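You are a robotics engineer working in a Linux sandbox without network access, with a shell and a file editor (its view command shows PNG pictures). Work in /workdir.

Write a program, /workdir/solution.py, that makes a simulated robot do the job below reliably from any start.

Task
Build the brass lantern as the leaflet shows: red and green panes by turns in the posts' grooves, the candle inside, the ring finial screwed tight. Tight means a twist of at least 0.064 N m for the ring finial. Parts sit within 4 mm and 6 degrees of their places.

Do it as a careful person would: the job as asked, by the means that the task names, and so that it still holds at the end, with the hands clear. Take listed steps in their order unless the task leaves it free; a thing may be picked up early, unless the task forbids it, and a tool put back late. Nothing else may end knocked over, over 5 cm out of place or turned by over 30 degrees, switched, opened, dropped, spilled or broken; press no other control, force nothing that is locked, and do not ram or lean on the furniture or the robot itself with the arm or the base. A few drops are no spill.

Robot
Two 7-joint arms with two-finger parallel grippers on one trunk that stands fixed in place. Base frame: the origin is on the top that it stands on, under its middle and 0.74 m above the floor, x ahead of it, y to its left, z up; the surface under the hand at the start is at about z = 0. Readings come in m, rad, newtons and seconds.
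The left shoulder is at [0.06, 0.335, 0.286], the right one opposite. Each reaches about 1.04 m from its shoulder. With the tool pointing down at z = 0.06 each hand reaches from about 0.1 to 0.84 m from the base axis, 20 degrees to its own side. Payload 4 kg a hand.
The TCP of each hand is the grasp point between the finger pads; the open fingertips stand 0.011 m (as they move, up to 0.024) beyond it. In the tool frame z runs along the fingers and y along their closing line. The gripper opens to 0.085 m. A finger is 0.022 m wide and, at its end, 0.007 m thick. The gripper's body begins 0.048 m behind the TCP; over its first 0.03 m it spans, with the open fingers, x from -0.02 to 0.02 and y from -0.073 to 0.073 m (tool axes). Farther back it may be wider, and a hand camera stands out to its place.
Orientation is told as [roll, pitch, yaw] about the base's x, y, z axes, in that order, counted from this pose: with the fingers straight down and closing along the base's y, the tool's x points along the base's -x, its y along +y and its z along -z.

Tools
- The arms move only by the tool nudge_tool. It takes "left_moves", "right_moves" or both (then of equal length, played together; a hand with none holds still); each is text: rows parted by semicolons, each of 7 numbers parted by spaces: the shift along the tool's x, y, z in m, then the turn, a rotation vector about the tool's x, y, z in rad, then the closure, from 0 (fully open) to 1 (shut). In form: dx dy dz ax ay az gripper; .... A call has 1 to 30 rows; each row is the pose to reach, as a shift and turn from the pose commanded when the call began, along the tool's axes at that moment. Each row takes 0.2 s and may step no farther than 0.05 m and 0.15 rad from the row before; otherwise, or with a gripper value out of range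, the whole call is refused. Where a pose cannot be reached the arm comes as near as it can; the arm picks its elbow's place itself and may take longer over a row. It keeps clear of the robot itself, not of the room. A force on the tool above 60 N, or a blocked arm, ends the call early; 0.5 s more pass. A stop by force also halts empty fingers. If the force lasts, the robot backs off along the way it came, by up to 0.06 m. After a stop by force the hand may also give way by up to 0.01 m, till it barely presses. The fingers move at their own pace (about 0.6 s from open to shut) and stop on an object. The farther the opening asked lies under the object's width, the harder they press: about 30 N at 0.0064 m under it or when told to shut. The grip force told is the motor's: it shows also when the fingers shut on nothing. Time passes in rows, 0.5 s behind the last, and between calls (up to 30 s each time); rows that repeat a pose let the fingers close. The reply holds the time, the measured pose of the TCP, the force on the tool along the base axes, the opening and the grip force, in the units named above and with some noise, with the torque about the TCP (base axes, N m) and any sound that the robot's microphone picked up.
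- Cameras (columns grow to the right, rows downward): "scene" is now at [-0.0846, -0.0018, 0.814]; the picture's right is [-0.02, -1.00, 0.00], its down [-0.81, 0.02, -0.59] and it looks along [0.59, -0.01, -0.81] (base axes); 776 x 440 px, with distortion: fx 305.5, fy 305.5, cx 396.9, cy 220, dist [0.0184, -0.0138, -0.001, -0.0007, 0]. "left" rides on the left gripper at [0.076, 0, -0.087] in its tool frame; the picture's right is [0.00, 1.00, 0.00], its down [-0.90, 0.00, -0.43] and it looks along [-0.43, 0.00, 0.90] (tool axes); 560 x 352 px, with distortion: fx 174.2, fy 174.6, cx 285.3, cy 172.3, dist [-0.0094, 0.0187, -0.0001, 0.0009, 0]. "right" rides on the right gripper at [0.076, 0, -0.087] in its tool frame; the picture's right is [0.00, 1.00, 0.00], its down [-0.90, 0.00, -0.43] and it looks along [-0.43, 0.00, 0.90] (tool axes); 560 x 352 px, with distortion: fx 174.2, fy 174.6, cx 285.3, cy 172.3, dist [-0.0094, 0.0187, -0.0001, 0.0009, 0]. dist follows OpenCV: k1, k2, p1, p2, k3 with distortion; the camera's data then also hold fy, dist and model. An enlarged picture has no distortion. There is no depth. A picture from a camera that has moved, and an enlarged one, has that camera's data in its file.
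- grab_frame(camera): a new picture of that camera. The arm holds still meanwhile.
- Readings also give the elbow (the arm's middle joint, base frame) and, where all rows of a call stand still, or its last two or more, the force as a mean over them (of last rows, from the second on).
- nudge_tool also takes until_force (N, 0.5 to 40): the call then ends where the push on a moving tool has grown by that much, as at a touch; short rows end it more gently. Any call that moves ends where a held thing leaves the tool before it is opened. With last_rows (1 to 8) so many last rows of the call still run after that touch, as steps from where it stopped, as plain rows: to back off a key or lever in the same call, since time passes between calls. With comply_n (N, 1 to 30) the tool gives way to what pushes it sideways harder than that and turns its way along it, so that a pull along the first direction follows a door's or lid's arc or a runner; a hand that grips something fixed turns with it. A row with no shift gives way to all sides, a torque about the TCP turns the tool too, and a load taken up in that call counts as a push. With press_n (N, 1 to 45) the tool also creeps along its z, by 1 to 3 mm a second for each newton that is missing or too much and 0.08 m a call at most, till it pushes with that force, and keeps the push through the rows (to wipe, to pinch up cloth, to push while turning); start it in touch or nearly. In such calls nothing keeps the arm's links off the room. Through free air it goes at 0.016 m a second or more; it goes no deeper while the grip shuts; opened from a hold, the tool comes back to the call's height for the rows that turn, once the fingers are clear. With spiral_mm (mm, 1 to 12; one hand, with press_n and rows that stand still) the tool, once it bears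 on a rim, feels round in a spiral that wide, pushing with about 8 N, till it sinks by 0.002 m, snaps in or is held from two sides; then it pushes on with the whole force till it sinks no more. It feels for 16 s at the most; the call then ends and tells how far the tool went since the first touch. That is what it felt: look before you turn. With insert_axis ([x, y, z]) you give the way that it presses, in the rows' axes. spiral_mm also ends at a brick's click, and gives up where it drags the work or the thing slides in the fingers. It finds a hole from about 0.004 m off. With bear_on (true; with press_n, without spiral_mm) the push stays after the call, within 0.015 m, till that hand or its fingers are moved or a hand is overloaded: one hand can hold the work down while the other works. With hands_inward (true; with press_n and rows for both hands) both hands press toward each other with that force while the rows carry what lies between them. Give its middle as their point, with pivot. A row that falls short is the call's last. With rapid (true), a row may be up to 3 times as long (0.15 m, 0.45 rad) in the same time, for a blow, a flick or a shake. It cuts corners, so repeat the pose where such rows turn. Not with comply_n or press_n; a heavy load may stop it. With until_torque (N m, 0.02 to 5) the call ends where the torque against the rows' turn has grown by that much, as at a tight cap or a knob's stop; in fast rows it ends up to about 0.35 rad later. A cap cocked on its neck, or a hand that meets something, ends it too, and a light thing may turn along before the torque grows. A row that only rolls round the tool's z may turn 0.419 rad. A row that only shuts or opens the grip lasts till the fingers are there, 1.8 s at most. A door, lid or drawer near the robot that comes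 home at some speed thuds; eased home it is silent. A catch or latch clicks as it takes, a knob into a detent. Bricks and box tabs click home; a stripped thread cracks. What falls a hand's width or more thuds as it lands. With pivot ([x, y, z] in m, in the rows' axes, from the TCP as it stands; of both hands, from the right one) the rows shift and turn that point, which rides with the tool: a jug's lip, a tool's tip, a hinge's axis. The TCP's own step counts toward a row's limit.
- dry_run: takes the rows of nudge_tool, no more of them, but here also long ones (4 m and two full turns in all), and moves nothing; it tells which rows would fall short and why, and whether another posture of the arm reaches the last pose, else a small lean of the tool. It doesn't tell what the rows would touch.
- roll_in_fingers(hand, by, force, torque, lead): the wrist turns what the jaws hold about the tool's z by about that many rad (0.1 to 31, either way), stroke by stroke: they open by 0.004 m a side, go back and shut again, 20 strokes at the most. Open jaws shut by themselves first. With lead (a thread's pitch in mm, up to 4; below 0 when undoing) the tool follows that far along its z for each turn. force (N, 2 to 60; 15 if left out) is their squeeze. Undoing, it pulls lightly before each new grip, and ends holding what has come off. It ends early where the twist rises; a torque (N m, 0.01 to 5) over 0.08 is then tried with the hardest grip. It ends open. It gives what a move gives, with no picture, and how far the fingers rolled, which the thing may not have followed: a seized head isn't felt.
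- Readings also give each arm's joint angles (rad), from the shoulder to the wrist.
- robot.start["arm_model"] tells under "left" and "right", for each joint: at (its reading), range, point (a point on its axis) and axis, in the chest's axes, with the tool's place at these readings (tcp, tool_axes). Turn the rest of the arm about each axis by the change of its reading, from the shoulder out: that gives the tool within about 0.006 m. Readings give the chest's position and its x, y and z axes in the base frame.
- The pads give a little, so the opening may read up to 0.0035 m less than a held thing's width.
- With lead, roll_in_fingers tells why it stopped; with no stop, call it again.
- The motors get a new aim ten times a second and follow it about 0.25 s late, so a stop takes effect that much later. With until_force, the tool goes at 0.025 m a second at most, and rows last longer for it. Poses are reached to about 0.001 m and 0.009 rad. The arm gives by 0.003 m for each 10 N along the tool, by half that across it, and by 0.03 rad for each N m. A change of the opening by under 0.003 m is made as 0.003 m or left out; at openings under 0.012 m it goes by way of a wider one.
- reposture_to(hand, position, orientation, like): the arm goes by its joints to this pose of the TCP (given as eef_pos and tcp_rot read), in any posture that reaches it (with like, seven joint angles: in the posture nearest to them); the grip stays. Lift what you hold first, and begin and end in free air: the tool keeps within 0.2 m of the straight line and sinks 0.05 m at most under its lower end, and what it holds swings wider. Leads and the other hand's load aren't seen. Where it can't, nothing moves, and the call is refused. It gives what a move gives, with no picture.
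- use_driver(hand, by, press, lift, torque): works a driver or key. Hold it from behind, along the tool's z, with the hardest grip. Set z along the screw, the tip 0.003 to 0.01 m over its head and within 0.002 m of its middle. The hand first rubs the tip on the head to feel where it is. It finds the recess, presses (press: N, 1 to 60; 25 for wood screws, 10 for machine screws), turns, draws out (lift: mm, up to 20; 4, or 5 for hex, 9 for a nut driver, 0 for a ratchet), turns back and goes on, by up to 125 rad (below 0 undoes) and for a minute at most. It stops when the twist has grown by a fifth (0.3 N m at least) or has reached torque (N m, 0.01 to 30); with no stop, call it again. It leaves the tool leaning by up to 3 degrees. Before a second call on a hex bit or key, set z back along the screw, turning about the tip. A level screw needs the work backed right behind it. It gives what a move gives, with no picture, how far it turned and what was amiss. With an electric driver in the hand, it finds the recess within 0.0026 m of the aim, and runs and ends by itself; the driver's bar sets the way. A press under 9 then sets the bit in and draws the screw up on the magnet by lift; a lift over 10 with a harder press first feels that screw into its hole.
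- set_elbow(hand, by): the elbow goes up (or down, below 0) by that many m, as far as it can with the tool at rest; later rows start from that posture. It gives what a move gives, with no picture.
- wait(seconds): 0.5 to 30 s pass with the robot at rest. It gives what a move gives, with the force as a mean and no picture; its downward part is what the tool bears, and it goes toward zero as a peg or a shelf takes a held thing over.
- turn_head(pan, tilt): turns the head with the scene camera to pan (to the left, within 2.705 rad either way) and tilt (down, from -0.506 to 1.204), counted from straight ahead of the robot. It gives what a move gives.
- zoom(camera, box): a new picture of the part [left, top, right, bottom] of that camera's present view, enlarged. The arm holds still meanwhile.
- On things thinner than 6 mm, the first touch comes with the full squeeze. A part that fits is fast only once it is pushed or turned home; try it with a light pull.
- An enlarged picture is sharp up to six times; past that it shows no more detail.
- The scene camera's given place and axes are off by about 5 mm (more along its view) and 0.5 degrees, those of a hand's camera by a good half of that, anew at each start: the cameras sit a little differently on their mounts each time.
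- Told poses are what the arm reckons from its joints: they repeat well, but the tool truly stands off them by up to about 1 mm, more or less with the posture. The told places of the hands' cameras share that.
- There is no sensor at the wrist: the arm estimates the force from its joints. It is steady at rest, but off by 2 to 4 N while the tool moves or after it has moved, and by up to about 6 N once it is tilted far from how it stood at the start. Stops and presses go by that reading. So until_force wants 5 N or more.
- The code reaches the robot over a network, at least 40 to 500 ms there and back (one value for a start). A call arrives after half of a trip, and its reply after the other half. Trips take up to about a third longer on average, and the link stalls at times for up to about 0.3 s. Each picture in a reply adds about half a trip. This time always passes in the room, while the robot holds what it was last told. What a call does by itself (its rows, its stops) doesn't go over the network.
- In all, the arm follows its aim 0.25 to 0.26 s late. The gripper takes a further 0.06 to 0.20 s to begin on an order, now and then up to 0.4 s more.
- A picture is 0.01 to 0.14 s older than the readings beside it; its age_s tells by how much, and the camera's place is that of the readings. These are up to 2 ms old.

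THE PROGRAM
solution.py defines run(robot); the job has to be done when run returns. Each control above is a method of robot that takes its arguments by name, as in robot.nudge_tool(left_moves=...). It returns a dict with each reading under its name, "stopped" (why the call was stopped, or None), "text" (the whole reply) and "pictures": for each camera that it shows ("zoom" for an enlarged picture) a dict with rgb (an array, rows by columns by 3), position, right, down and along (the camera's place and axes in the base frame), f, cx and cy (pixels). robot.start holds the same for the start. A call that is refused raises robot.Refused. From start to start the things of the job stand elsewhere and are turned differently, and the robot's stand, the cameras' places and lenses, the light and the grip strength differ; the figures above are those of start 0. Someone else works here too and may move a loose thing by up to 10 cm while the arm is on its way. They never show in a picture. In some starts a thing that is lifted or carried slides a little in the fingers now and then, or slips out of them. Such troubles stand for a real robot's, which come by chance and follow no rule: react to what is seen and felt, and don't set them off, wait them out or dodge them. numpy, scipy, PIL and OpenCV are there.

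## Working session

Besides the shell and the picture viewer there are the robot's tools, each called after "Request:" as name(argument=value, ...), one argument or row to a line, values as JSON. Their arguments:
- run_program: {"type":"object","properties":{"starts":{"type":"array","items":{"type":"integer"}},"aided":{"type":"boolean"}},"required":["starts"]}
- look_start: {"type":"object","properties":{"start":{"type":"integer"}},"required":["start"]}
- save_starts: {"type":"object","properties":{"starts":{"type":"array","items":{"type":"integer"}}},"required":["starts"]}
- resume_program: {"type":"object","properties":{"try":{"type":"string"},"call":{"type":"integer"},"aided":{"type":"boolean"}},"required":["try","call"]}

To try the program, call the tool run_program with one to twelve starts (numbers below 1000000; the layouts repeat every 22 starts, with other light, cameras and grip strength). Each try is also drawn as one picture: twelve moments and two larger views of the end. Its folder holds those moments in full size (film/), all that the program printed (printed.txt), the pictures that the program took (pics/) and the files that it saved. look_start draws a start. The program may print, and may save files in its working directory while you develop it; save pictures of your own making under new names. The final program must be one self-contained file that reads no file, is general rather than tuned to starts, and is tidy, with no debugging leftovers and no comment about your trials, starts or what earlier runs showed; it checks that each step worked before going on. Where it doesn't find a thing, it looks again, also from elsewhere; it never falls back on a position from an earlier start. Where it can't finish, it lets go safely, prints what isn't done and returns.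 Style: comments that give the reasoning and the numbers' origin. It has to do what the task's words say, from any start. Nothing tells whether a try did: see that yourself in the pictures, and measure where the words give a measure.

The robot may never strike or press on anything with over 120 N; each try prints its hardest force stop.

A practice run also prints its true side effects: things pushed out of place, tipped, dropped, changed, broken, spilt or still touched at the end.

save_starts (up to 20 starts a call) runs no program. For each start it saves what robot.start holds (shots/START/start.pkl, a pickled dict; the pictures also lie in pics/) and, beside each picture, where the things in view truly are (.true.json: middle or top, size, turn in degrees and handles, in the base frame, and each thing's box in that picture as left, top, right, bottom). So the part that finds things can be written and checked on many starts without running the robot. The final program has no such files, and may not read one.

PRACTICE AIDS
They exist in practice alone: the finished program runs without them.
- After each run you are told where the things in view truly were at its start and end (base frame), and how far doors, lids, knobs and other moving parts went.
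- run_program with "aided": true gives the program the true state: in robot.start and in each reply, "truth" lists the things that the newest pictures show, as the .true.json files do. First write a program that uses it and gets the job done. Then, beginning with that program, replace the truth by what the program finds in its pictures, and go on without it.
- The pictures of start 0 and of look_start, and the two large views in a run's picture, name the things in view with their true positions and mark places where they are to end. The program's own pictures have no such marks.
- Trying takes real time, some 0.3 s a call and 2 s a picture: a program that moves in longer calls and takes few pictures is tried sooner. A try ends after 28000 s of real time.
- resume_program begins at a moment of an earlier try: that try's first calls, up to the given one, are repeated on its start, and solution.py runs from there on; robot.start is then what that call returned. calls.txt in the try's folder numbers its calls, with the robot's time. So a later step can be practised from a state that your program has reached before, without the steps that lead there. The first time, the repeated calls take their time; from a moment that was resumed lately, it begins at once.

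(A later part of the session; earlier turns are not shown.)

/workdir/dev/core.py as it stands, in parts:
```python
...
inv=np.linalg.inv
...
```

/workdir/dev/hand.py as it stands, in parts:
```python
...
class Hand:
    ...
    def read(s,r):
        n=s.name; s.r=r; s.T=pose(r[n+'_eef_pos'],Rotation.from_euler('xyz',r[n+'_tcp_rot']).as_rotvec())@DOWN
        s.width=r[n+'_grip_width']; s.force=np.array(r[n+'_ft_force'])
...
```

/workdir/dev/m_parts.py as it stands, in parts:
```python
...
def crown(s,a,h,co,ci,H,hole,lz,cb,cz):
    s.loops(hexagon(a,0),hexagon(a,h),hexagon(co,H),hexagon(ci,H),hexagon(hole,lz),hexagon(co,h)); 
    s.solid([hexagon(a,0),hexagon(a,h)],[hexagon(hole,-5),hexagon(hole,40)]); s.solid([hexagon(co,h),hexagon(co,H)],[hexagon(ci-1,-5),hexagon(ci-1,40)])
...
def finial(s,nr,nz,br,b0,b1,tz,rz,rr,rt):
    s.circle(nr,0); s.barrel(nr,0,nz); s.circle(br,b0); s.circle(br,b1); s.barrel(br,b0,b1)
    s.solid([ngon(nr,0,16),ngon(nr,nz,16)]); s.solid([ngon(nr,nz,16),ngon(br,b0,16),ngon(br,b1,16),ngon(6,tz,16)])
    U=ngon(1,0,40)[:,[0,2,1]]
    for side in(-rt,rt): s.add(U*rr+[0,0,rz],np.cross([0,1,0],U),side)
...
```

View /workdir/view/a.png

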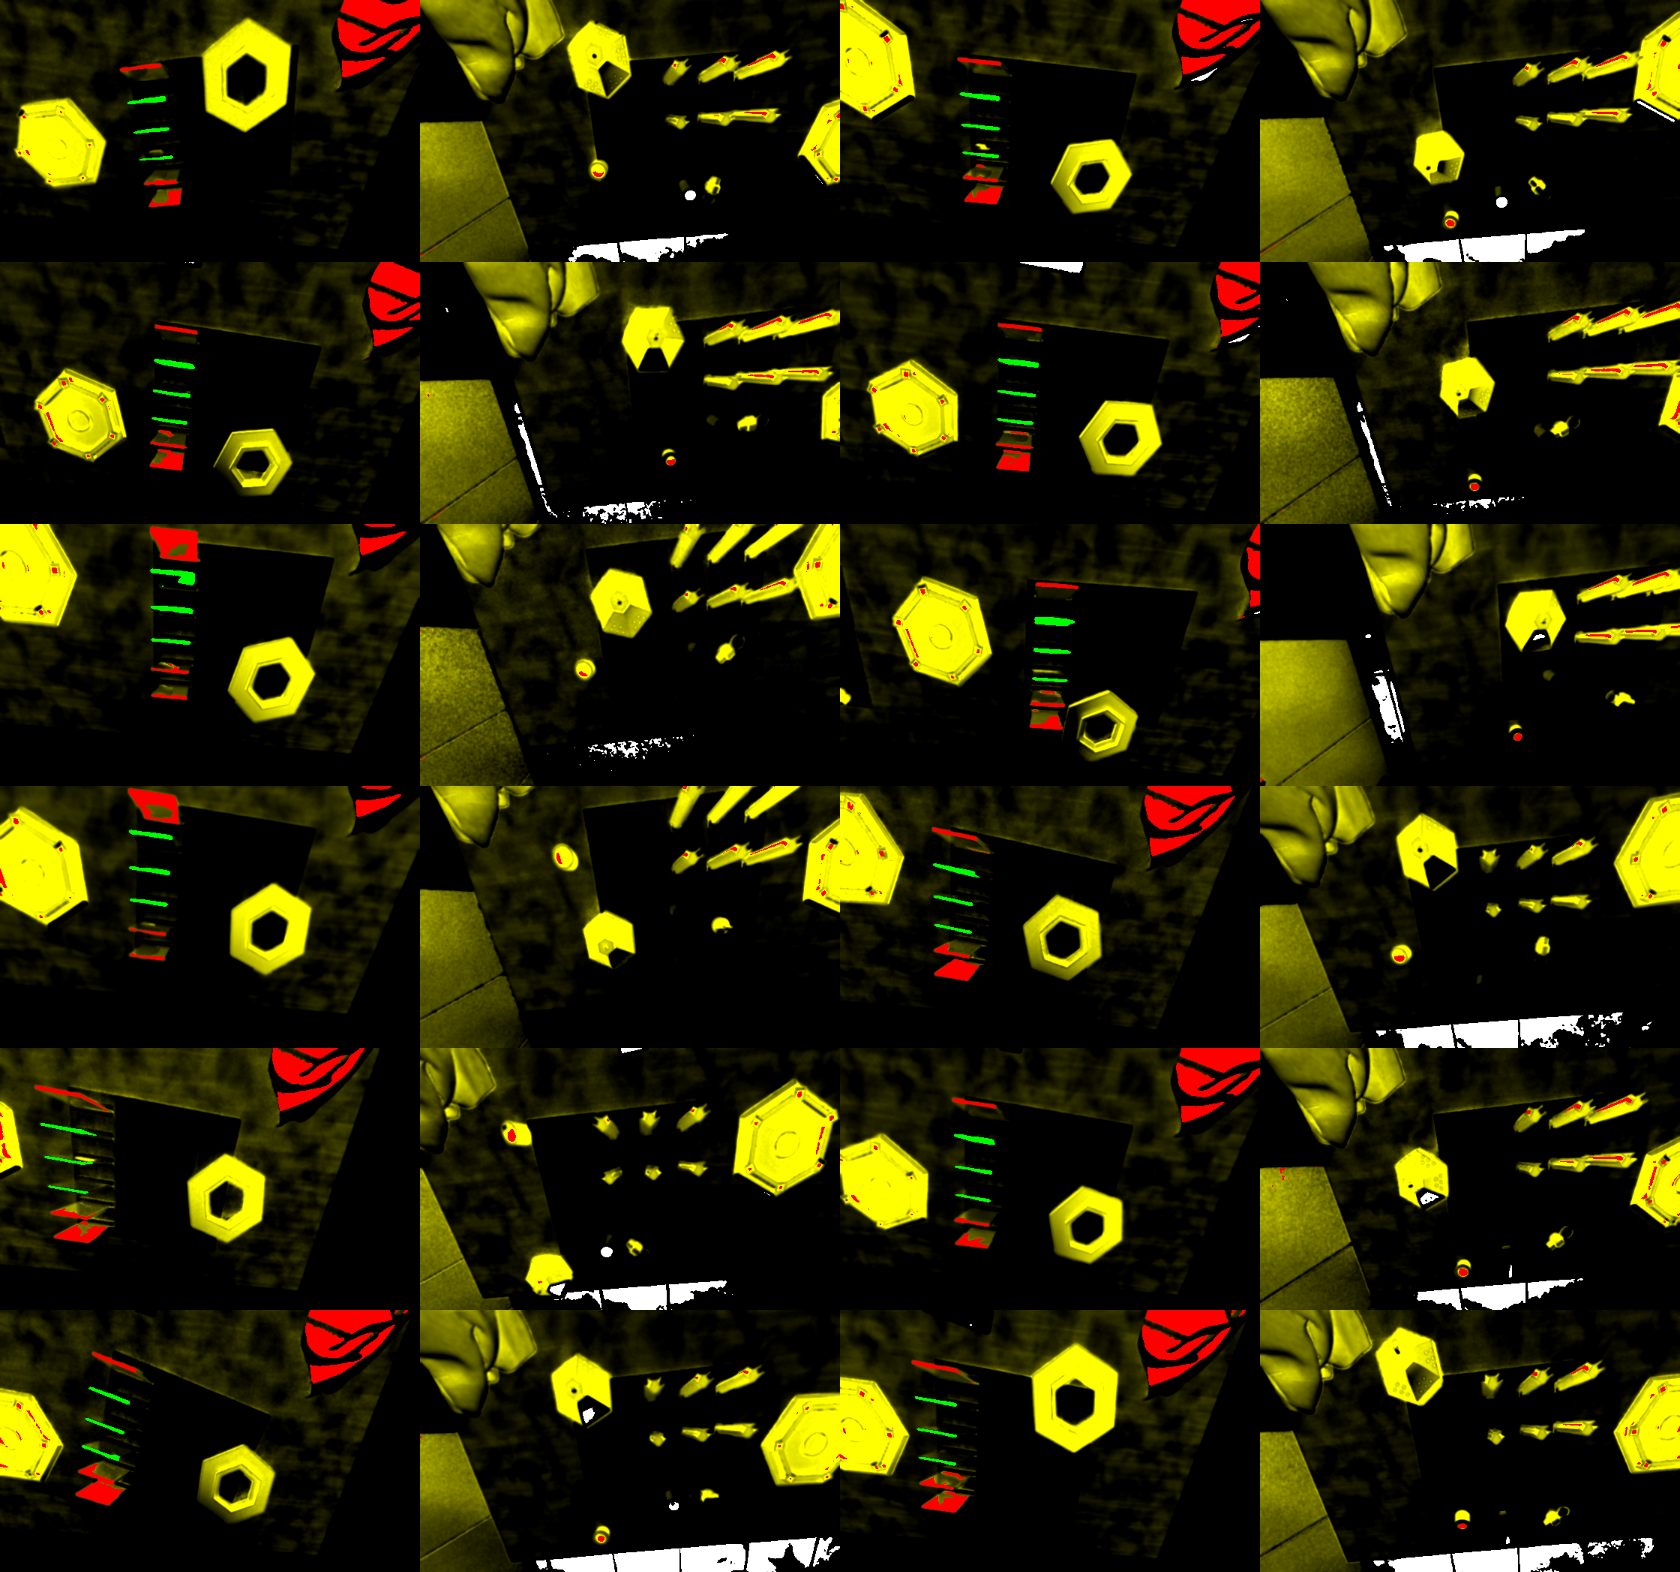

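```bash
cd /workdir; python3 - <<'E'
import pickle,numpy as np
np.set_printoptions(precision=3,suppress=True,linewidth=200)
S=pickle.load(open('shots/0/start.pkl','rb'))
print(S.keys())
for h in('left','right'):
    m=S['arm_model'][h]
    print(h,m.keys() if hasattr(m,'keys') else type(m))
    print(m)
for s in range(0,20):
    S=pickle.load(open(f'shots/{s}/start.pkl','rb'))
    print(s,np.array(S['left_eef_pos']),np.array(S['left_joint angles']),np.array(S['right_eef_pos']),np.array(S['right_joint angles']),S['chest position'])
E
ls runs/010_start7; head -c 1500 runs/010_start7/calls.txt
```

```text
dict_keys(['stopped', 'text', 'clock', 'left_eef_pos', 'left_tcp_rot', 'left_ft_force', 'left_ft_torque', 'left_grip_width', 'left_grip_force', 'left_joint angles', 'left_elbow', 'right_eef_pos', 'right_tcp_rot', 'right_ft_force', 'right_ft_torque', 'right_grip_width', 'right_grip_force', 'right_joint angles', 'right_elbow', 'chest position', 'chest axes', 'head pan, tilt', 'pictures', 'arm_model'])
left dict_keys(['at', 'range', 'point', 'axis', 'slides', 'tcp', 'tool_axes'])
{'at': [-0.07435, 0.37333, -0.69499, 1.6715, 0.25726, 1.18927, 2.45899], 'range': [[-3.05433, 3.05433], [-2.19911, 2.19911], [-3.05433, 3.05433], [0.03491, 2.53073], [-3.05433, 3.05433], [-2.04204, 2.04204], [-3.05433, 3.05433]], 'point': [[0.06, 0.33, -0.1283], [0.0596, 0.3354, 0.0], [0.1357, 0.3474, 0.1959], [0.2088, 0.348, 0.3933], [0.3555, 0.2208, 0.3172], [0.4317, 0.1587, 0.2777], [0.4318, 0.1589, 0.1103]], 'axis': [[0.0, 0.0, -1.0], [-0.0744, 0.9972, 0.0], [0.3638, 0.0271, 0.9311], [0.5375, 0.8102, -0.2336], [0.7203, -0.5852, -0.3723], [0.6314, 0.7755, 0.0026], [0.0017, 0.0019, -1.0]], 'slides': [False, False, False, False, False, False, False], 'tcp': [0.4321, 0.1591, -0.0318], 'tool_axes': [[-1.0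, 0.0007, -0.0017], [0.0007, 1.0, 0.0019], [0.0017, 0.0019, -1.0]]}
right dict_keys(['at', 'range', 'point', 'axis', 'slides', 'tcp', 'tool_axes'])
{'at': [-0.74368, 0.67056, -1.48877, 1.60134, 0.67282, 1.4954, 2.36195], 'range': [[-3.05433, 3.05433], [-2.19911, 2.19911], [-3.05433, 3.05433], [0.03491, 2.53073], [-3.05433, 3.05433], [-2.04204, 2.04204], [-3.05433, 3.05433]], 'point': [[0.06, -0.33, -0.1283], [0.0564, -0.334, 0.0], [0.1483, -0.4272, 0.1649], [0.2412, -0.5119, 0.3336], [0.3854, -0.3617, 0.322], [0.4602, -0.2872, 0.314], [0.4605, -0.2873, 0.1466]], 'axis': [[0.0, 0.0, 1.0], [0.677, 0.7359, 0.0], [-0.4574, 0.4207, -0.7835], [-0.5191, 0.589, 0.6194], [-0.7077, -0.7025, 0.0749], [-0.7046, 0.7096, -0.0027], [-0.0022, 0.0015, 1.0]], 'slides': [False, False, False, False, False, False, False], 'tcp': [0.4608, -0.2876, 0.0045], 'tool_axes': [[-1.0, -0.0022, -0.0022], [-0.0022, 1.0, -0.0015], [0.0022, -0.0015, -1.0]]}
0 [0.432 0.159 0.254] [-0.075  0.374 -0.695  1.672  0.257  1.189  2.459] [ 0.461 -0.287  0.29 ] [-0.744  0.67  -1.489  1.602  0.674  1.496  2.361] [-0.0, 0.0001, 0.2858]
1 [0.439 0.138 0.292] [ 0.093  0.344 -0.522  1.541  0.175  1.304  2.505] [ 0.448 -0.308  0.279] [-0.833  0.712 -1.567  1.67   0.714  1.492  2.34 ] [0.0001, -0.0001, 0.2858]
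2 [0.445 0.115 0.255] [ 0.133  0.415 -0.543  1.571  0.223  1.218  2.426] [ 0.471 -0.272  0.254] [-0.51   0.464 -0.955  1.649  0.398  1.236  2.613] [0.0, -0.0, 0.2859]
3 [0.433 0.153 0.28 ] [ 0.024  0.33  -0.564  1.606  0.183  1.26   2.522] [ 0.418 -0.193  0.335] [-0.405  0.323 -1.045  1.55   0.281  1.429  2.484] [0.0, -0.0001, 0.2856]
4 [0.422 0.182 0.294] [-0.131  0.284 -0.675  1.634  0.183  1.286  2.566] [ 0.414 -0.2    0.337] [-0.527  0.386 -1.248  1.559  0.368  1.463  2.403] [0.0001, 0.0, 0.2857]
5 [0.436 0.147 0.311] [ 0.     0.332 -0.627  1.515  0.197  1.36   2.498] [ 0.46  -0.29   0.269] [-0.75   0.714 -1.501  1.655  0.719  1.461  2.32 ] [-0.0001, 0.0001, 0.2857]
6 [0.477 0.26  0.346] [-0.4    0.374 -0.838  1.398  0.276  1.489  2.716] [ 0.436 -0.146  0.285] [-0.031  0.361 -0.677  1.574  0.234  1.286  2.463] [0.0001, 0.0001, 0.2858]
7 [0.421 0.183 0.339] [-0.091  0.241 -0.609  1.524  0.138  1.421  2.616] [ 0.485 -0.245  0.279] [-0.518  0.583 -1.185  1.532  0.545  1.395  2.436] [0.0001, -0.0001, 0.2858]
8 [0.432 0.157 0.274] [-0.04   0.347 -0.649  1.625  0.218  1.246  2.492] [ 0.499 -0.216  0.285] [-0.384  0.579 -1.08   1.452  0.511  1.41   2.435] [0.0, 0.0001, 0.2858]
9 [0.427 0.17  0.298] [-0.115  0.309 -0.7    1.597  0.202  1.311  2.527] [ 0.482 -0.253  0.295] [-0.557  0.576 -1.23   1.51   0.545  1.44   2.449] [-0.0001, 0.0001, 0.2857]
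10 [0.463 0.285 0.253] [-0.66   0.541 -1.18   1.679  0.522  1.279  2.515] [ 0.499 -0.336  0.253] [ 0.691  0.508  1.087  1.621 -0.464  1.295 -2.669] [-0.0001, -0.0001, 0.2858]
11 [0.445 0.112 0.242] [ 0.188  0.421 -0.468  1.592  0.199  1.176  2.443] [ 0.484 -0.248  0.247] [-0.494  0.576 -1.089  1.609  0.527  1.285  2.456] [0.0, 0.0001, 0.2859]
12 [0.423 0.179 0.326] [-0.11   0.262 -0.651  1.552  0.161  1.379  2.585] [ 0.477 -0.26   0.342] [-0.588  0.536 -1.274  1.408  0.511  1.562  2.496] [0.0, 0.0001, 0.2858]
13 [0.427 0.171 0.267] [-0.089  0.328 -0.661  1.674  0.215  1.213  2.519] [ 0.466 -0.281  0.345] [-0.689  0.534 -1.354  1.442  0.522  1.573  2.512] [0.0, -0.0001, 0.2858]
14 [0.438 0.14  0.305] [ 0.079  0.33  -0.532  1.518  0.169  1.339  2.515] [ 0.406 -0.216  0.351] [-0.613  0.34  -1.271  1.555  0.325  1.487  2.471] [0.0, 0.0001, 0.2858]
15 [0.408 0.212 0.338] [-0.639  0.482 -1.471  1.581  0.48   1.517  2.292] [ 0.522 -0.25   0.271] [-0.38   0.574 -0.932  1.431  0.463  1.365  2.576] [-0.0003, 0.0003, 0.2856]
16 [0.451 0.089 0.245] [ 0.255  0.45  -0.442  1.532  0.201  1.204  2.412] [ 0.409 -0.209  0.342] [-0.529  0.307 -1.141  1.569  0.281  1.445  2.512] [0.0, 0.0001, 0.2858]
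17 [0.454 0.074 0.351] [ 0.361  0.403 -0.344  1.232  0.133  1.529  2.457] [ 0.363 -0.282  0.34 ] [ 2.007 -0.559  1.211  1.784  0.517  1.571  2.288] [-0.0001, 0.0003, 0.2858]
18 [0.449 0.1   0.265] [ 0.178  0.429 -0.527  1.515  0.222  1.258  2.409] [ 0.459 -0.291  0.298] [-0.761  0.658 -1.496  1.588  0.656  1.51   2.381] [-0.0002, -0.0001, 0.2857]
19 [0.428 0.168 0.253] [-0.143  0.374 -0.763  1.695  0.276  1.185  2.452] [ 0.504 -0.202  0.251] [-0.255  0.557 -0.866  1.497  0.429  1.288  2.484] [-0.0001, -0.0001, 0.2859]
calls.txt
film
film.png
pics
printed.txt
shots.pkl
solution.py
1 1.4 s nudge_tool
2 3.8 s nudge_tool
3 5.5 s nudge_tool
4 5.6 s zoom
5 7.8 s nudge_tool
6 7.8 s zoom
7 10.7 s nudge_tool
8 10.8 s zoom
9 13.7 s nudge_tool
10 13.8 s zoom
11 16.7 s nudge_tool
12 16.8 s zoom
13 19.7 s nudge_tool
14 19.8 s zoom
15 22.2 s nudge_tool
16 22.3 s zoom
17 24.3 s nudge_tool
18 27.1 s nudge_tool
19 27.1 s zoom
20 30.0 s nudge_tool
21 30.0 s zoom
22 33.0 s nudge_tool
23 33.1 s zoom
24 35.5 s nudge_tool
25 35.6 s zoom
26 38.2 s nudge_tool
27 38.3 s zoom
28 40.5 s nudge_tool
29 41.6 s nudge_tool
30 41.7 s zoom
31 42.9 s nudge_tool
32 43.0 s zoom
33 44.6 s nudge_tool
34 44.7 s zoom
35 47.5 s nudge_tool
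36 50.7 s nudge_tool
37 50.8 s zoom
38 50.9 s zoom
39 54.1 s nudge_tool
40 57.5 s nudge_tool
41 59.0 s nudge_tool
42 60.1 s nudge_tool
43 61.9 s nudge_tool
44 64.3 s nudge_tool
45 67.2 s nudge_tool
46 68.2 s nudge_tool
47 68.3 s zoom
48 70.5 s nudge_tool
49 70.5 s zoom
50 73.5 s nudge_tool
51 73.6 s zoom
52 76.4 s nudge_tool
53 76.5 s zoom
54 79.3 s nudge_tool
55 79.4 s zoom
56 82.4 s nudge_tool
57 82.4 s zoom
58 84.2 s nudge_tool
59 84.3 s zoom
60 88.7 s nudge_tool
61 90.1 s nudge_tool
62 90.1 s zoom
63 93.2 s nudge_tool
64 93.2 s zoom
65 97.3 s nudge_tool
66 97.4 s zoom
67 104.3 s nudge_tool
68 104.4 s zoom
69 107.5 s nudge_tool
70 107.5 s zoom
71 111.6 s nudge_tool
72 111.6 s zoom
73 118.0 s nudge_tool
74 118.1 s zoom
75 121.1 s nudge_tool
76 121.2 s zoom
77 125.2 s nudge_tool
78 125.3 s zoom
79 131.5 s nudge_tool
80 131.6 s zoom
81 134.6 s nudge_tool
82 
```

```bash
mkdir -p /workdir/dev/src; cd /workdir/dev/src; cat > a_head.py <<'E'
"""Builds the brass lantern: cup, candle, six posts, six panes, crown, roof, ring finial.

Every part is found by matching an edge model of it in the hand cameras' pictures. The right
hand takes what lies on the right (cup, candle, posts, roof, finial), the left hand the panes and
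the crown. Before a part goes in, one picture shows both the part in the fingers and its seat,
so that slips in the grip and the arm's own errors drop out.

Lengths are in m, except in the parts' drawings, which are in mm. A pose is a 4 x 4 matrix.
"""
from itertools import product

import cv2
import numpy as np
from numpy.linalg import inv, norm
from scipy.optimize import least_squares
from scipy.spatial import ConvexHull
from scipy.spatial.transform import Rotation

MM = 1e-3
PI = np.pi
SIXTH = PI / 3
UP = np.array([0.0, 0.0, 1.0])


class Trouble(Exception):
    """A step did not work; the message says how."""


# ---------------------------------------------------------------------------------- geometry

def pose(place=(0, 0, 0), rotation=(0, 0, 0)):
    T = np.eye(4)
    T[:3, :3] = cv2.Rodrigues(np.array(rotation, float))[0]
    T[:3, 3] = place
    return T


def turn(angle):
    return pose(rotation=(0, 0, angle))


def lift(height):
    return pose((0, 0, height))


def apply(T, points):
    return np.asarray(points, float) @ T[:3, :3].T + T[:3, 3]


def unit(v):
    return v / np.maximum(norm(v, axis=-1, keepdims=True), 1e-12)


def wrap(angle, period=2 * PI):
    return (angle + period / 2) % period - period / 2


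def rotation_of(T):
    return Rotation.from_matrix(T[:3, :3]).as_rotvec()


def yaw_of(T):
    return np.arctan2(T[1, 0], T[0, 0])


def tilt_of(T):
    return np.arccos(np.clip(T[2, 2], -1, 1))


def swing(a, b):
    """The shortest rotation vector that takes direction a to direction b."""
    axis = np.cross(a, b)
    return unit(axis) * np.arctan2(norm(axis), np.dot(a, b))


def grid(reach, step, axes=((1, 0, 0), (0, 1, 0))):
    """Shifts on a grid along two axes, up to `reach` (one figure or one for each) either way."""
    a, b = (np.arange(-int(r / step), int(r / step) + 1) * step for r in np.broadcast_to(reach, 2))
    return np.array(list(product(a, b))) @ np.array(axes, float)

E
cat > b_shapes.py <<'E'

# ------------------------------------------------------------------------------------ shapes

def ring(radius, z, corners=16):
    a = np.arange(corners) * 2 * PI / corners
    return np.column_stack([radius * np.cos(a), radius * np.sin(a), np.full(corners, z)])


def hexagon(apothem, z):
    return ring(apothem / np.cos(PI / 6), z, 6)


def rectangle(half_x, half_y, z, x=0.0):
    return np.array([[x + half_x, half_y, z], [x - half_x, half_y, z],
                     [x - half_x, -half_y, z], [x + half_x, -half_y, z]], float)


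def level(outline, z):
    return np.column_stack([outline, np.full(len(outline), z)])


class Shape:
    """Points along a thing's edges, and convex solids that tell which of them are hidden.

    It is drawn in mm. An edge point with a bulge lies on the axis of a round surface of that
    radius and stands for the surface's outline, wherever that is seen from.
    """

    def __init__(self, name="", colour="brass", step=2.0, period=2 * PI):
        self.name, self.colour, self.step = name, colour, step
        self.period = period  # the least turn about z that leaves it alike; 0 for round things
        self.points, self.tangents = np.zeros((0, 3)), np.zeros((0, 3))
        self.bulges, self.solids, self.corners = np.zeros(0), [], np.zeros((0, 3))

    def add(self, points, tangents, bulge=0.0):
        self.points = np.vstack([self.points, points * MM])
        self.tangents = np.vstack([self.tangents, unit(np.broadcast_to(tangents, points.shape))])
        self.bulges = np.r_[self.bulges, np.full(len(points), bulge * MM)]

    def lines(self, starts, ends, bulge=0.0, step=None):
        for a, b in zip(np.array(starts, float), np.array(ends, float)):
            n = max(1, round(norm(b - a) / (step or self.step)))
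            self.add(a + np.outer(np.arange(n) + 0.5, b - a) / n, b - a, bulge)

    def loops(self, *outlines, step=None):
        for outline in outlines:
            self.lines(outline, np.roll(outline, -1, 0), step=step)

    def circle(self, radius, z):
        points = ring(radius, z, round(2 * PI * radius / self.step))
        self.add(points, np.cross(UP, points))

    def barrel(self, radius, bottom, top):
        for side in (-radius, radius):
            self.lines([(0, 0, bottom)], [(0, 0, top)], side)

    def solid(self, outlines, hole=None):
        def faces(rings):
            return np.unique(ConvexHull(np.vstack(rings) * MM).equations.round(7), axis=0)
        self.solids.append((faces(outlines), faces(hole) if hole else None))
        self.corners = np.vstack([self.corners, np.vstack(outlines) * MM])

    def outline(self, eye):
        """The edge points as they lie for an eye at that place."""
        if not self.bulges.any():
            return self.points
        side = np.cross(self.tangents, eye - self.points)
        distance = norm(side, axis=1, keepdims=True) + 1e-9
        side, bulges = side / distance, self.bulges[:, None]
        k = np.clip(bulges / distance, -0.99, 0.99)
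        return self.points + bulges * (side * np.sqrt(1 - k * k) + np.cross(side, self.tangents) * k)

    def hides(self, points, eye):
        """Which of the points have one of the solids between them and the eye."""
        length = norm(eye - points, axis=1)
        rays = (eye - points) / length[:, None]

        def span(faces, grow):
            slope = rays @ faces[:, :3].T
            slope[np.abs(slope) < 1e-9] = 1e-9
            t = (grow - points @ faces[:, :3].T - faces[:, 3]) / slope
            return (np.where(slope < 0, t, 0).max(1, initial=0),
                    np.minimum(np.where(slope > 0, t, np.inf).min(1), length))

        hidden = np.zeros(len(points), bool)
        for faces, hole in self.solids:
            # Solids shrink by 0.1 mm so as not to hide their own edges.
            enter, leave = span(faces, -1e-4)
            hit = leave > enter
            if hole is not None and hit.any():
                hole_enter, hole_leave = span(hole, 1e-4)
                hit &= (hole_enter > enter) | (hole_leave < leave)
            hidden |= hit
        return hidden


# The parts' sizes were measured in close pictures, to about 0.3 mm. Each stands on its origin.

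def draw_base():
    s = Shape("base", period=SIXTH)
    s.loops(hexagon(71.15, 7.6), hexagon(67.05, 12))
    s.solid([hexagon(71.15, 2), hexagon(71.15, 7.6), hexagon(67.05, 12)])
    s.solid([hexagon(57.95, 12), hexagon(57.95, 25.8)], [hexagon(49.45, 0), hexagon(49.45, 40)])
    for k in range(6):
        corner, side = turn(k * SIXTH), turn((k + 0.5) * SIXTH)
        mouth, outside = ([apply(corner, rectangle(half, half, z, 62)) for z in heights]
                          for half, heights in ((5.6, (0, 26, 40)), (8.17, (12, 26))))
        s.loops(mouth[1])
        s.lines(outside[1][[1, 3, 3]], outside[1][[0, 2, 0]])
        s.solid(outside, mouth)
        for apothem in (57.95, 49.45):
            s.lines(apply(side, [(apothem, -20, 26)]), apply(side, [(apothem, 20, 26)]))
    s.circle(18.95, 20)
    s.circle(16.6, 20)
    s.solid([ring(18.95, 12), ring(18.95, 20)], [ring(16.9, 0), ring(16.9, 40)])
    return s


def draw_cup():
    s = Shape("cup", step=1.5, period=0)
    s.circle(15, 28.3)
    s.circle(12.1, 28.3)
    s.circle(15, 0.5)
    s.barrel(15, 1, 28)
    s.solid([ring(15, 0), ring(15, 28.3)])
    return s


def draw_candle():
    s = Shape("candle", "wax", step=1.5, period=0)
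    s.circle(10.5, 61.5)
    s.circle(10.5, 0)
    s.barrel(10.5, 0, 61.5)
    s.solid([ring(10.5, 0), ring(10.5, 61.5)])
    return s


def draw_post():
    """The flat back faces +x, the two grooves lie 60 degrees to either side of -x."""
    s = Shape("post")
    half = np.array([(6.45, 2.05), (1.5, 6.8), (-1.65, 12.2), (-2.55, 11.5), (0.55, 6.25),
                     (-5.75, 2.75), (-8.7, 8.0), (-9.6, 7.4), (-6.75, 2.2)])
    section = np.vstack([half, half[::-1] * (1, -1)])
    s.loops(level(section, 117), step=0.8)
    s.loops(level(section, 13), rectangle(4.5, 4.5, 1), step=1.5)
    s.lines(rectangle(4.5, 4.5, 1), rectangle(4.5, 4.5, 13))
    upright = section[[0, 2, 7, 10, 15, 17]]
    s.lines(level(upright, 13), level(upright, 117), step=5)
    for piece in ([0, 1, 4, 5, 8, 9, 12, 13, 16, 17], [1, 2, 3, 4], [5, 6, 7, 8],
                  [9, 10, 11, 12], [13, 14, 15, 16]):
        s.solid([level(section[piece], 13), level(section[piece], 117)])
    s.solid([rectangle(4.5, 4.5, 0), rectangle(4.5, 4.5, 13)])
    return s


def draw_pane(colour):
    """It is 50 wide along x, 3 thick and 100 tall, with its corners cut by 2.5."""
    s = Shape(colour + " pane", colour, period=PI)
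    plates = [rectangle(half, 1.5, z) for half, z in ((22.5, 0), (25, 2.5), (25, 97.5), (22.5, 100))]
    s.loops(plates[0], plates[3], step=1)
    for below, above in zip(plates, plates[1:]):
        s.lines(below, above, step=3)
    s.solid(plates)
    return s


def draw_crown():
    s = Shape("crown", step=3, period=SIXTH)
    s.loops(hexagon(65.5, 0), hexagon(64.7, 14), hexagon(40, 14), hexagon(40, 27.3),
            hexagon(38, 27.3), hexagon(30, 14))
    s.solid([hexagon(65.5, 0), hexagon(64.7, 14)], [hexagon(30, -5), hexagon(30, 40)])
    s.solid([hexagon(40, 14), hexagon(40, 27.3)], [hexagon(38, -5), hexagon(38, 40)])
    return s


def draw_roof():
    s = Shape("roof", period=SIXTH)
    slopes = [hexagon(41, 26), hexagon(38, 36), hexagon(12, 57.5)]
    knob = [hexagon(11.1, 57.5), hexagon(11.1, 74)]
    s.loops(*slopes, knob[1])
    s.lines(slopes[1], slopes[2])
    s.lines(*knob)
    s.solid([hexagon(41, 14)] + slopes)
    s.solid(knob)
    s.solid([hexagon(36, 0), hexagon(36, 14)])
    s.solid([ring(3, 74), ring(3, 86)])
    return s


def draw_finial():
    s = Shape("finial", step=1.5, period=PI)
    s.circle(8.9, 0)
    s.barrel(8.9, 0, 11)
    s.circle(13.9, 14)
    s.circle(13.9, 26)
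    s.barrel(13.9, 14, 26)
    s.solid([ring(8.9, 0), ring(8.9, 11)])
    s.solid([ring(8.9, 11), ring(13.9, 14), ring(13.9, 26), ring(6, 32)])
    hoop = ring(1, 0, 40)[:, [0, 2, 1]]
    for side in (-1.85, 1.85):
        s.add(10.8 * hoop + (0, 0, 41), np.cross((0, 1, 0), hoop), side)
    return s


BASE, CUP, CANDLE, POST = draw_base(), draw_cup(), draw_candle(), draw_post()
CROWN, ROOF, FINIAL = draw_crown(), draw_roof(), draw_finial()
PANES = {colour: draw_pane(colour) for colour in ("red", "green")}

E
cat > c_vision.py <<'E'

# ------------------------------------------------------------------------------------ seeing

class View:
    """An enlarged picture (these have no distortion) with its camera's pose."""

    BINS = 8  # directions of edges that the search tells apart

    def __init__(self, picture, fix=np.eye(4)):
        self.rgb, self.f = picture["rgb"], picture["f"]
        self.centre = np.array([picture["cx"], picture["cy"]])
        self.size = np.array(self.rgb.shape[1::-1])
        axes = np.array([picture["right"], picture["down"], picture["along"]]).T
        self.told = pose(picture["position"], Rotation.from_matrix(axes).as_rotvec())
        self.T = self.told @ fix
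        self.blockers = []  # (shape, pose) of what may stand before the thing looked for
        self.cache = {}

    def pixels(self, points):
        """Where points in the camera's frame show."""
        return self.centre + self.f * points[..., :2] / np.maximum(points[..., 2:], 1e-3)

    def project(self, points):
        return self.pixels(apply(inv(self.T), points))

    def shows(self, pixels):
        return ((pixels > 3) & (pixels < self.size - 4)).all(-1)

    def sample(self, image, pixels):
        u, v = np.moveaxis(np.clip(pixels + 0.5, 0, self.size - 1).astype(int), -1, 0)
        return image[v, u]

    def gradients(self, blur):
        """Of each colour, relative to the brightness there, so that shade does not matter.

        Differences of hue count double: they part brass from wood, and shadows have none.
        """
        if blur not in self.cache:
            image = self.rgb.astype(np.float32)
            light = cv2.GaussianBlur(image.mean(2), (0, 0), 3 * blur)[..., None] + 40
            image = cv2.GaussianBlur(image, (0, 0), blur)
            image = 2 * image - image.mean(2, keepdims=True)
            self.cache[blur] = [cv2.Sobel(image, -1, k, 1 - k, scale=blur / 8) / light for k in (1, 0)]
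        return self.cache[blur]

    @staticmethod
    def contrast(gx, gy, normals):
        """The square of the gradient across an edge, less what runs along it."""
        nx, ny = normals[..., :1], normals[..., 1:]
        across, along = ((gx * nx + gy * ny) ** 2).sum(-1), ((gy * nx - gx * ny) ** 2).sum(-1)
        return np.maximum(across - 2 * along, 0)

    @staticmethod
    def belief(contrast):
        """0 to 1; wood grain stays well under a gradient of 0.08, true edges lie over it."""
        return contrast / (contrast + 0.08 ** 2)

    def edge_maps(self, spread):
        """For each direction, how well an edge shows within `spread` pixels."""
        if ("edges", spread) not in self.cache:
            gx, gy = self.gradients(1 if spread < 5 else 2)
            disc = cv2.getStructuringElement(cv2.MORPH_ELLIPSE, (spread | 1, spread | 1))
            maps = []
            for angle in np.arange(self.BINS) * PI / self.BINS:
                normal = np.array([np.cos(angle), np.sin(angle)], np.float32)
                edges = cv2.dilate(self.belief(self.contrast(gx, gy, normal)), disc)
                maps.append(cv2.GaussianBlur(edges, (0, 0), 0.3 * spread))
            self.cache["edges", spread] = np.array(maps)
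        return self.cache["edges", spread]

    def paint(self, colour):
        """0 to 1 for each pixel: has it that colour? The picture's median, wood, sets the balance."""
        if colour not in self.cache:
            r, g, b = np.log(cv2.GaussianBlur(self.rgb.astype(np.float32), (0, 0), 0.8) + 6).transpose(2, 0, 1)
            yellow, red, light = (x - np.median(x) for x in ((r + g) / 2 - b, r - g, g))
            shade = {"brass": yellow / 0.4 - 0.5, "red": red / 0.3 - 0.5, "green": -red / 0.25 - 0.6,
                     "wax": np.minimum(-yellow / 0.15 - 0.9, light / 0.3 + 1)}[colour]
            self.cache[colour] = np.clip(shade, 0, 1)
        return self.cache[colour]

    def edges(self, shape, T):
        """The edge points in sight of a shape posed at T in the camera's frame.

        Gives their numbers, their places in that frame and their normals in the picture.
        """
        eye = inv(T)[:3, 3]
        own = shape.outline(eye)
        points = apply(T, own)
        pixels = self.pixels(points)
        run = self.pixels(points + 1e-4 * shape.tangents @ T[:3, :3].T) - pixels
        # An edge seen nearly end on (under a quarter of its length) has no direction to speak of.
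        seen = (points[:, 2] > 0.02) & self.shows(pixels) & (norm(run, axis=1) * points[:, 2] > 0.25e-4 * self.f)
        seen[seen] = ~shape.hides(own[seen], eye)
        for other, place in self.blockers:
            to_other = inv(place) @ self.T
            seen[seen] = ~other.hides(apply(to_other, points[seen]), to_other[:3, 3])
        return np.flatnonzero(seen), points[seen], unit(run[seen])[:, ::-1] * (-1, 1)


def match(view, shape, T, shifts, grain, coloured):
    """How well the shape fits the picture at T moved by each of the shifts, to within `grain`."""
    to_camera = inv(view.T)
    middle = shifts.mean(0)
    seen_at = to_camera @ pose(middle) @ T
    _, points, normals = view.edges(shape, seen_at)
    if len(points) < 12:
        return np.full(len(shifts), np.nan)
    every = len(points) // 150 + 1
    points, normals = points[::every], normals[::every]
    scale = view.f / np.median(points[:, 2])
    pixels = view.pixels(points + ((shifts - middle) @ to_camera[:3, :3].T)[:, None])
    u, v = np.moveaxis(np.clip(pixels + 0.5, 0, view.size - 1).astype(int), -1, 0)
    bins = np.round(np.arctan2(normals[:, 1], normals[:, 0]) / PI * view.BINS).astype(int) % view.BINS
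    score = view.edge_maps(max(2, round(grain * scale)))[bins, v, u].mean(1)
    if coloured:
        # The colour should lie just inside the outline and not just outside it.
        beside = np.vstack([normals, -normals]) * 1.2 * grain * scale
        far = 2 * np.vstack([points, points])
        far[:, :2] += beside * far[:, 2:] / view.f
        inside = shape.hides(apply(inv(seen_at), far), inv(seen_at)[:3, 3])
        paint = view.sample(view.paint(shape.colour), np.hstack([pixels, pixels]) + beside)
        inside[:2] = True, False
        score = (score + paint[:, inside].mean(1) - paint[:, ~inside].mean(1)) / 2
    return score


def search(views, shape, poses, shifts, grain, count=4, coloured=False):
    """The best few distinct poses, as (score, pose), among all the poses with all the shifts."""
    found = []
    for T in poses:
        live = shifts
        if coloured:
            for view in views:
                marks = apply(T, shape.points[::len(shape.points) // 15])
                pixels = view.project(marks + live[:, None])
                paint = cv2.dilate(view.paint(shape.colour), np.ones((5, 5)))
                live = live[view.sample(paint, pixels).mean(1) > 0.4]
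        # Which edges are in sight is worked out anew for each square of 6 cm.
        squares = np.round(live / 0.06) @ (1, 100, 10000)
        for square in np.unique(squares):
            near = live[squares == square]
            scores = np.nan_to_num([match(view, shape, T, near, grain, coloured) for view in views]).mean(0)
            found += [(scores[k], pose(near[k]) @ T) for k in np.argsort(-scores)[:6]]
    best = []
    for score, T in sorted(found, key=lambda f: -f[0]):
        if all(mismatch(shape, T, other) > 2 * grain for _, other in best):
            best.append((score, T))
            if len(best) == count:
                break
    return best


def alike(shape, T, like):
    """Of the poses that leave the shape where T has it, the one turned most like `like`."""
    between = inv(T) @ like
    angle = np.arctan2(between[1, 0] - between[0, 1], between[0, 0] + between[1, 1])
    return T @ turn(angle - wrap(angle, shape.period) if shape.period else angle)


def mismatch(shape, A, B):
    """How far the farthest corner of the shape moves between two poses."""
    return norm(apply(alike(shape, A, B), shape.corners) - apply(B, shape.corners), axis=1).max()


def fit(views, shape, model, sigma, widths, x=None):
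    """Draws the shape's edges onto the pictures' edges; gives the unknowns and a score of 0 to 1.

    model(x, view) is the shape's pose in that camera's frame, sigma how far each unknown may be
    from 0. Each edge point is pulled by all edges across it, weighted by a bell whose width (mm)
    shrinks step by step, so that no single wrong edge decides.
    """
    sigma = np.array(sigma, float)
    x = np.zeros(len(sigma)) if x is None else x
    score = 0.0
    for width in widths:
        slopes, offsets, beliefs = [], [], []
        for view in views:
            numbers, points, normals = view.edges(shape, model(x, view))
            if len(numbers) < 6:
                continue
            pixels = view.pixels(points)
            bell = max(width * MM * view.f / np.median(points[:, 2]), 0.9)
            moved = [model(x + 1e-3 * step, view) for step in np.diag(sigma)]
            slopes.append(np.column_stack([
                ((view.pixels(apply(T, shape.outline(inv(T)[:3, 3])[numbers])) - pixels) * normals).sum(1)
                for T in moved]) * 1e3 / bell)
            across = np.linspace(-3, 3, 25)
            u, v = np.moveaxis(pixels[:, None] + bell * across[:, None] * normals[:, None], -1, 0).astype("f")
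            gx, gy = (cv2.remap(g, u, v, cv2.INTER_LINEAR)
                      for g in view.gradients(max(1, 2 ** round(np.log2(bell / 4)))))
            g = np.sqrt(view.contrast(gx, gy, normals[:, None]))
            before, here, after = g[:, :-2], g[:, 1:-1], g[:, 2:]
            apex = 0.5 * (before - after) / np.minimum(before - 2 * here + after, -1e-9)
            offsets.append(across[1:-1] + np.clip(apex, -0.5, 0.5) * (across[1] - across[0]))
            beliefs.append(((here > before) & (here >= after)) * view.belief(here ** 2))
        if not slopes:
            return x, 0.0
        slopes, offsets, beliefs = np.vstack(slopes), np.vstack(offsets), np.vstack(beliefs)
        step = np.zeros(len(x))
        for _ in range(8):
            pull = beliefs * np.exp(-0.5 * (offsets - (slopes @ step)[:, None]) ** 2)
            support = pull.sum(1)
            pull /= (support + 0.15)[:, None]  # 0.15 stands for "this edge does not show"
            step = np.linalg.solve(slopes.T @ (slopes * pull.sum(1)[:, None]) + np.eye(len(x)),
                                   slopes.T @ (pull * offsets).sum(1) - x / sigma)
        x = x + step * sigma
        score = np.minimum(support, 1).mean()
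    return x, score


def refine(views, shape, T, sigma, widths=(1, 0.7, 0.5, 0.4, 0.3), axes=np.eye(4), start=None):
    """Fits a pose near T; sigma holds three shifts and three turns, along and about `axes`."""
    frame = pose(T[:3, 3], rotation_of(axes))
    inner = inv(frame) @ T
    cameras = {view: inv(view.T) @ frame for view in views}
    x = None
    if start is not None:
        moved = inv(frame) @ start @ inv(inner)
        x = np.r_[moved[:3, 3], rotation_of(moved)]
    x, score = fit(views, shape, lambda x, view: cameras[view] @ pose(x[:3], x[3:]) @ inner, sigma, widths, x)
    return score, frame @ pose(x[:3], x[3:]) @ inner

E
cd /workdir; cat > dev/lib.py <<'E'
import pickle,time,sys,glob,os
for _f in ('a_head','b_shapes','c_vision'): exec(compile(open(f'/workdir/dev/src/{_f}.py').read(),_f,'exec'))
np.set_printoptions(precision=4,suppress=True,linewidth=200)
def overlay(view,items,k=1,im=None):
    im=cv2.resize(view.rgb,None,fx=k,fy=k,interpolation=cv2.INTER_CUBIC)
    for shape,T in items:
        idx,P,n=view.edges(shape,inv(view.T)@T)
        for p in (view.pixels(P)+0.5)*k-0.5: cv2.circle(im,tuple(np.round(p*16).astype(int)),8,(0,60,255),-1,cv2.LINE_AA,4)
    return im
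def save(ims,cols=1,f='/workdir/view/a.png',k=1):
    ims=[cv2.resize(i,None,fx=k,fy=k,interpolation=cv2.INTER_AREA) for i in ims]
    h=max(i.shape[0] for i in ims); w=max(i.shape[1] for i in ims)
    ims=[cv2.copyMakeBorder(i,0,h-i.shape[0],0,w-i.shape[1],0) for i in ims]
    while len(ims)%cols: ims.append(np.zeros_like(ims[0]))
    cv2.imwrite(f,np.vstack([np.hstack(ims[i:i+cols]) for i in range(0,len(ims),cols)])[...,::-1])
def ray(v,u,w): return unit(v.T[:3,:3]@np.r_[(np.array([u,w])-v.centre)/v.f,1])
def onz(v,u,w,z):
    d=ray(v,u,w); return v.T[:3,3]+d*(z-v.T[2,3])/d[2]
def tri(obs):
    A=np.zeros((3,3)); b=np.zeros(3)
    for c,u,v in obs:
        d=ray(c,u,v); M=np.eye(3)-np.outer(d,d); A+=M; b+=M@c.T[:3,3]
    return np.linalg.solve(A,b)
def show(T): return '%s yaw %.1f tilt %.1f'%((T[:3,3]*1000).round(1),np.degrees(yaw_of(T)),np.degrees(tilt_of(T)))
E
cat > dev/t_coarse.py <<'E'
exec(open('/workdir/dev/lib.py').read())
def lying(z): return pose((0,0,z),(0,PI/2,0))
def spun(rests,period,step): return [turn(a)@T for T in rests for a in np.arange(0,period-1e-6,step)]
cands={
 'base':(BASE,'1_mid',spun([lift(0)],SIXTH,np.radians(4)),'lantern base'),
 'crown':(CROWN,'0_left',spun([lift(.004)],SIXTH,np.radians(4)),'lantern crown'),
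 'roof':(ROOF,'2_right',spun([lift(.004)],SIXTH,np.radians(6)),None),
 'cup':(CUP,'2_right',[lift(.003)]+spun([pose((0,0,.006),(.35,0,0))],2*PI,PI/4),'candle cup'),
 'candle':(CANDLE,'2_right',[lift(.005)]+spun([lying(.0135)@lift(-.03)],PI,PI/18),'lantern candle'),
 'finial':(FINIAL,'2_right',spun([lying(.018)@lift(-.02)@turn(a) for a in (0,PI/4,PI/2,3*PI/4)],2*PI,PI/9),None),
 'post':(POST,'2_right',spun([lift(.009)],2*PI,PI/12),'grooved post'),
 'red':(PANES['red'],'0_left',spun([lift(.008)],PI,PI/24),'red pane'),
 'green':(PANES['green'],'0_left',spun([lift(.008)],PI,PI/24),'green pane'),
}
out=[]
for s in (1,2,3,5,6,8,9,10,11,16,17,18):
  S=pickle.load(open(f'/workdir/runs/011_start{s}/shots.pkl','rb'))
  for name in sys.argv[1:]:
    shape,key,poses,tn=cands[name]; v=View(S[key]); y={'0_left':.28,'1_mid':-.03,'2_right':-.33}[key]
    t=time.time(); c=search([v],shape,poses,grid((.19,.25),.003)+(.55,y,0),.003,count=40,coloured=True); t=time.time()-t
    ctr=shape.corners.max(0)/2+shape.corners.min(0)/2; keep=[]
    for sc,T in c:
        if all(norm((apply(T,ctr)-apply(U,ctr))[:2])>.02 for _,U in keep): keep.append((sc,T))
    n={'post':6,'red':3,'green':3}.get(name,1)
    tr=[np.array(x.get('middle',x.get('top'))) for x in S[key]['truth'] if x['name']==tn]
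    print(s,name,'%.1fs'%t,' '.join('%.2f(%s)'%(sc,min([round(norm((apply(T,ctr)-p)[:2])*1000) for p in tr],default='-')) for sc,T in keep[:n+2]))
    out.append(overlay(v,[(shape,T) for _,T in keep[:n]]))
save(out,4,k=.7)
E
python3 -c "
import pickle
S=pickle.load(open('/workdir/runs/011_start1/shots.pkl','rb')); print(S['1_mid']['truth'][:2])"; python3 dev/t_coarse.py base crown cup candle
```

```text
[{'name': 'lantern base', 'centre': [0.544, -0.047, 0.013], 'size': [0.164, 0.142, 0.026], 'yaw': -153.0, 'tilt': 0, 'foot_top_z': [0.0, 0.026]}, {'name': 'grooved post', 'centre': [0.451, -0.31, 0.067], 'size': [0.016, 0.024, 0.117], 'yaw': 0.0, 'tilt': 0, 'foot_top_z': [0.009, 0.126]}]Traceback (most recent call last):
  File "/workdir/dev/t_coarse.py", line 26, in <module>
    print(s,name,'%.1fs'%t,' '.join('%.2f(%s)'%(sc,min([round(norm((apply(T,ctr)-p)[:2])*1000) for p in tr],default='-')) for sc,T in keep[:n+2]))
                           ~~~~~~~~^^^^^^^^^^^^^^^^^^^^^^^^^^^^^^^^^^^^^^^^^^^^^^^^^^^^^^^^^^^^^^^^^^^^^^^^^^^^^^^^^^^^^^^^^^^^^^^^^^^^^^^^^^^^^^
  File "/workdir/dev/t_coarse.py", line 26, in <genexpr>
    print(s,name,'%.1fs'%t,' '.join('%.2f(%s)'%(sc,min([round(norm((apply(T,ctr)-p)[:2])*1000) for p in tr],default='-')) for sc,T in keep[:n+2]))
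                                                                    ~~~~~~~~~~~~^~
TypeError: unsupported operand type(s) for -: 'float' and 'NoneType'
```

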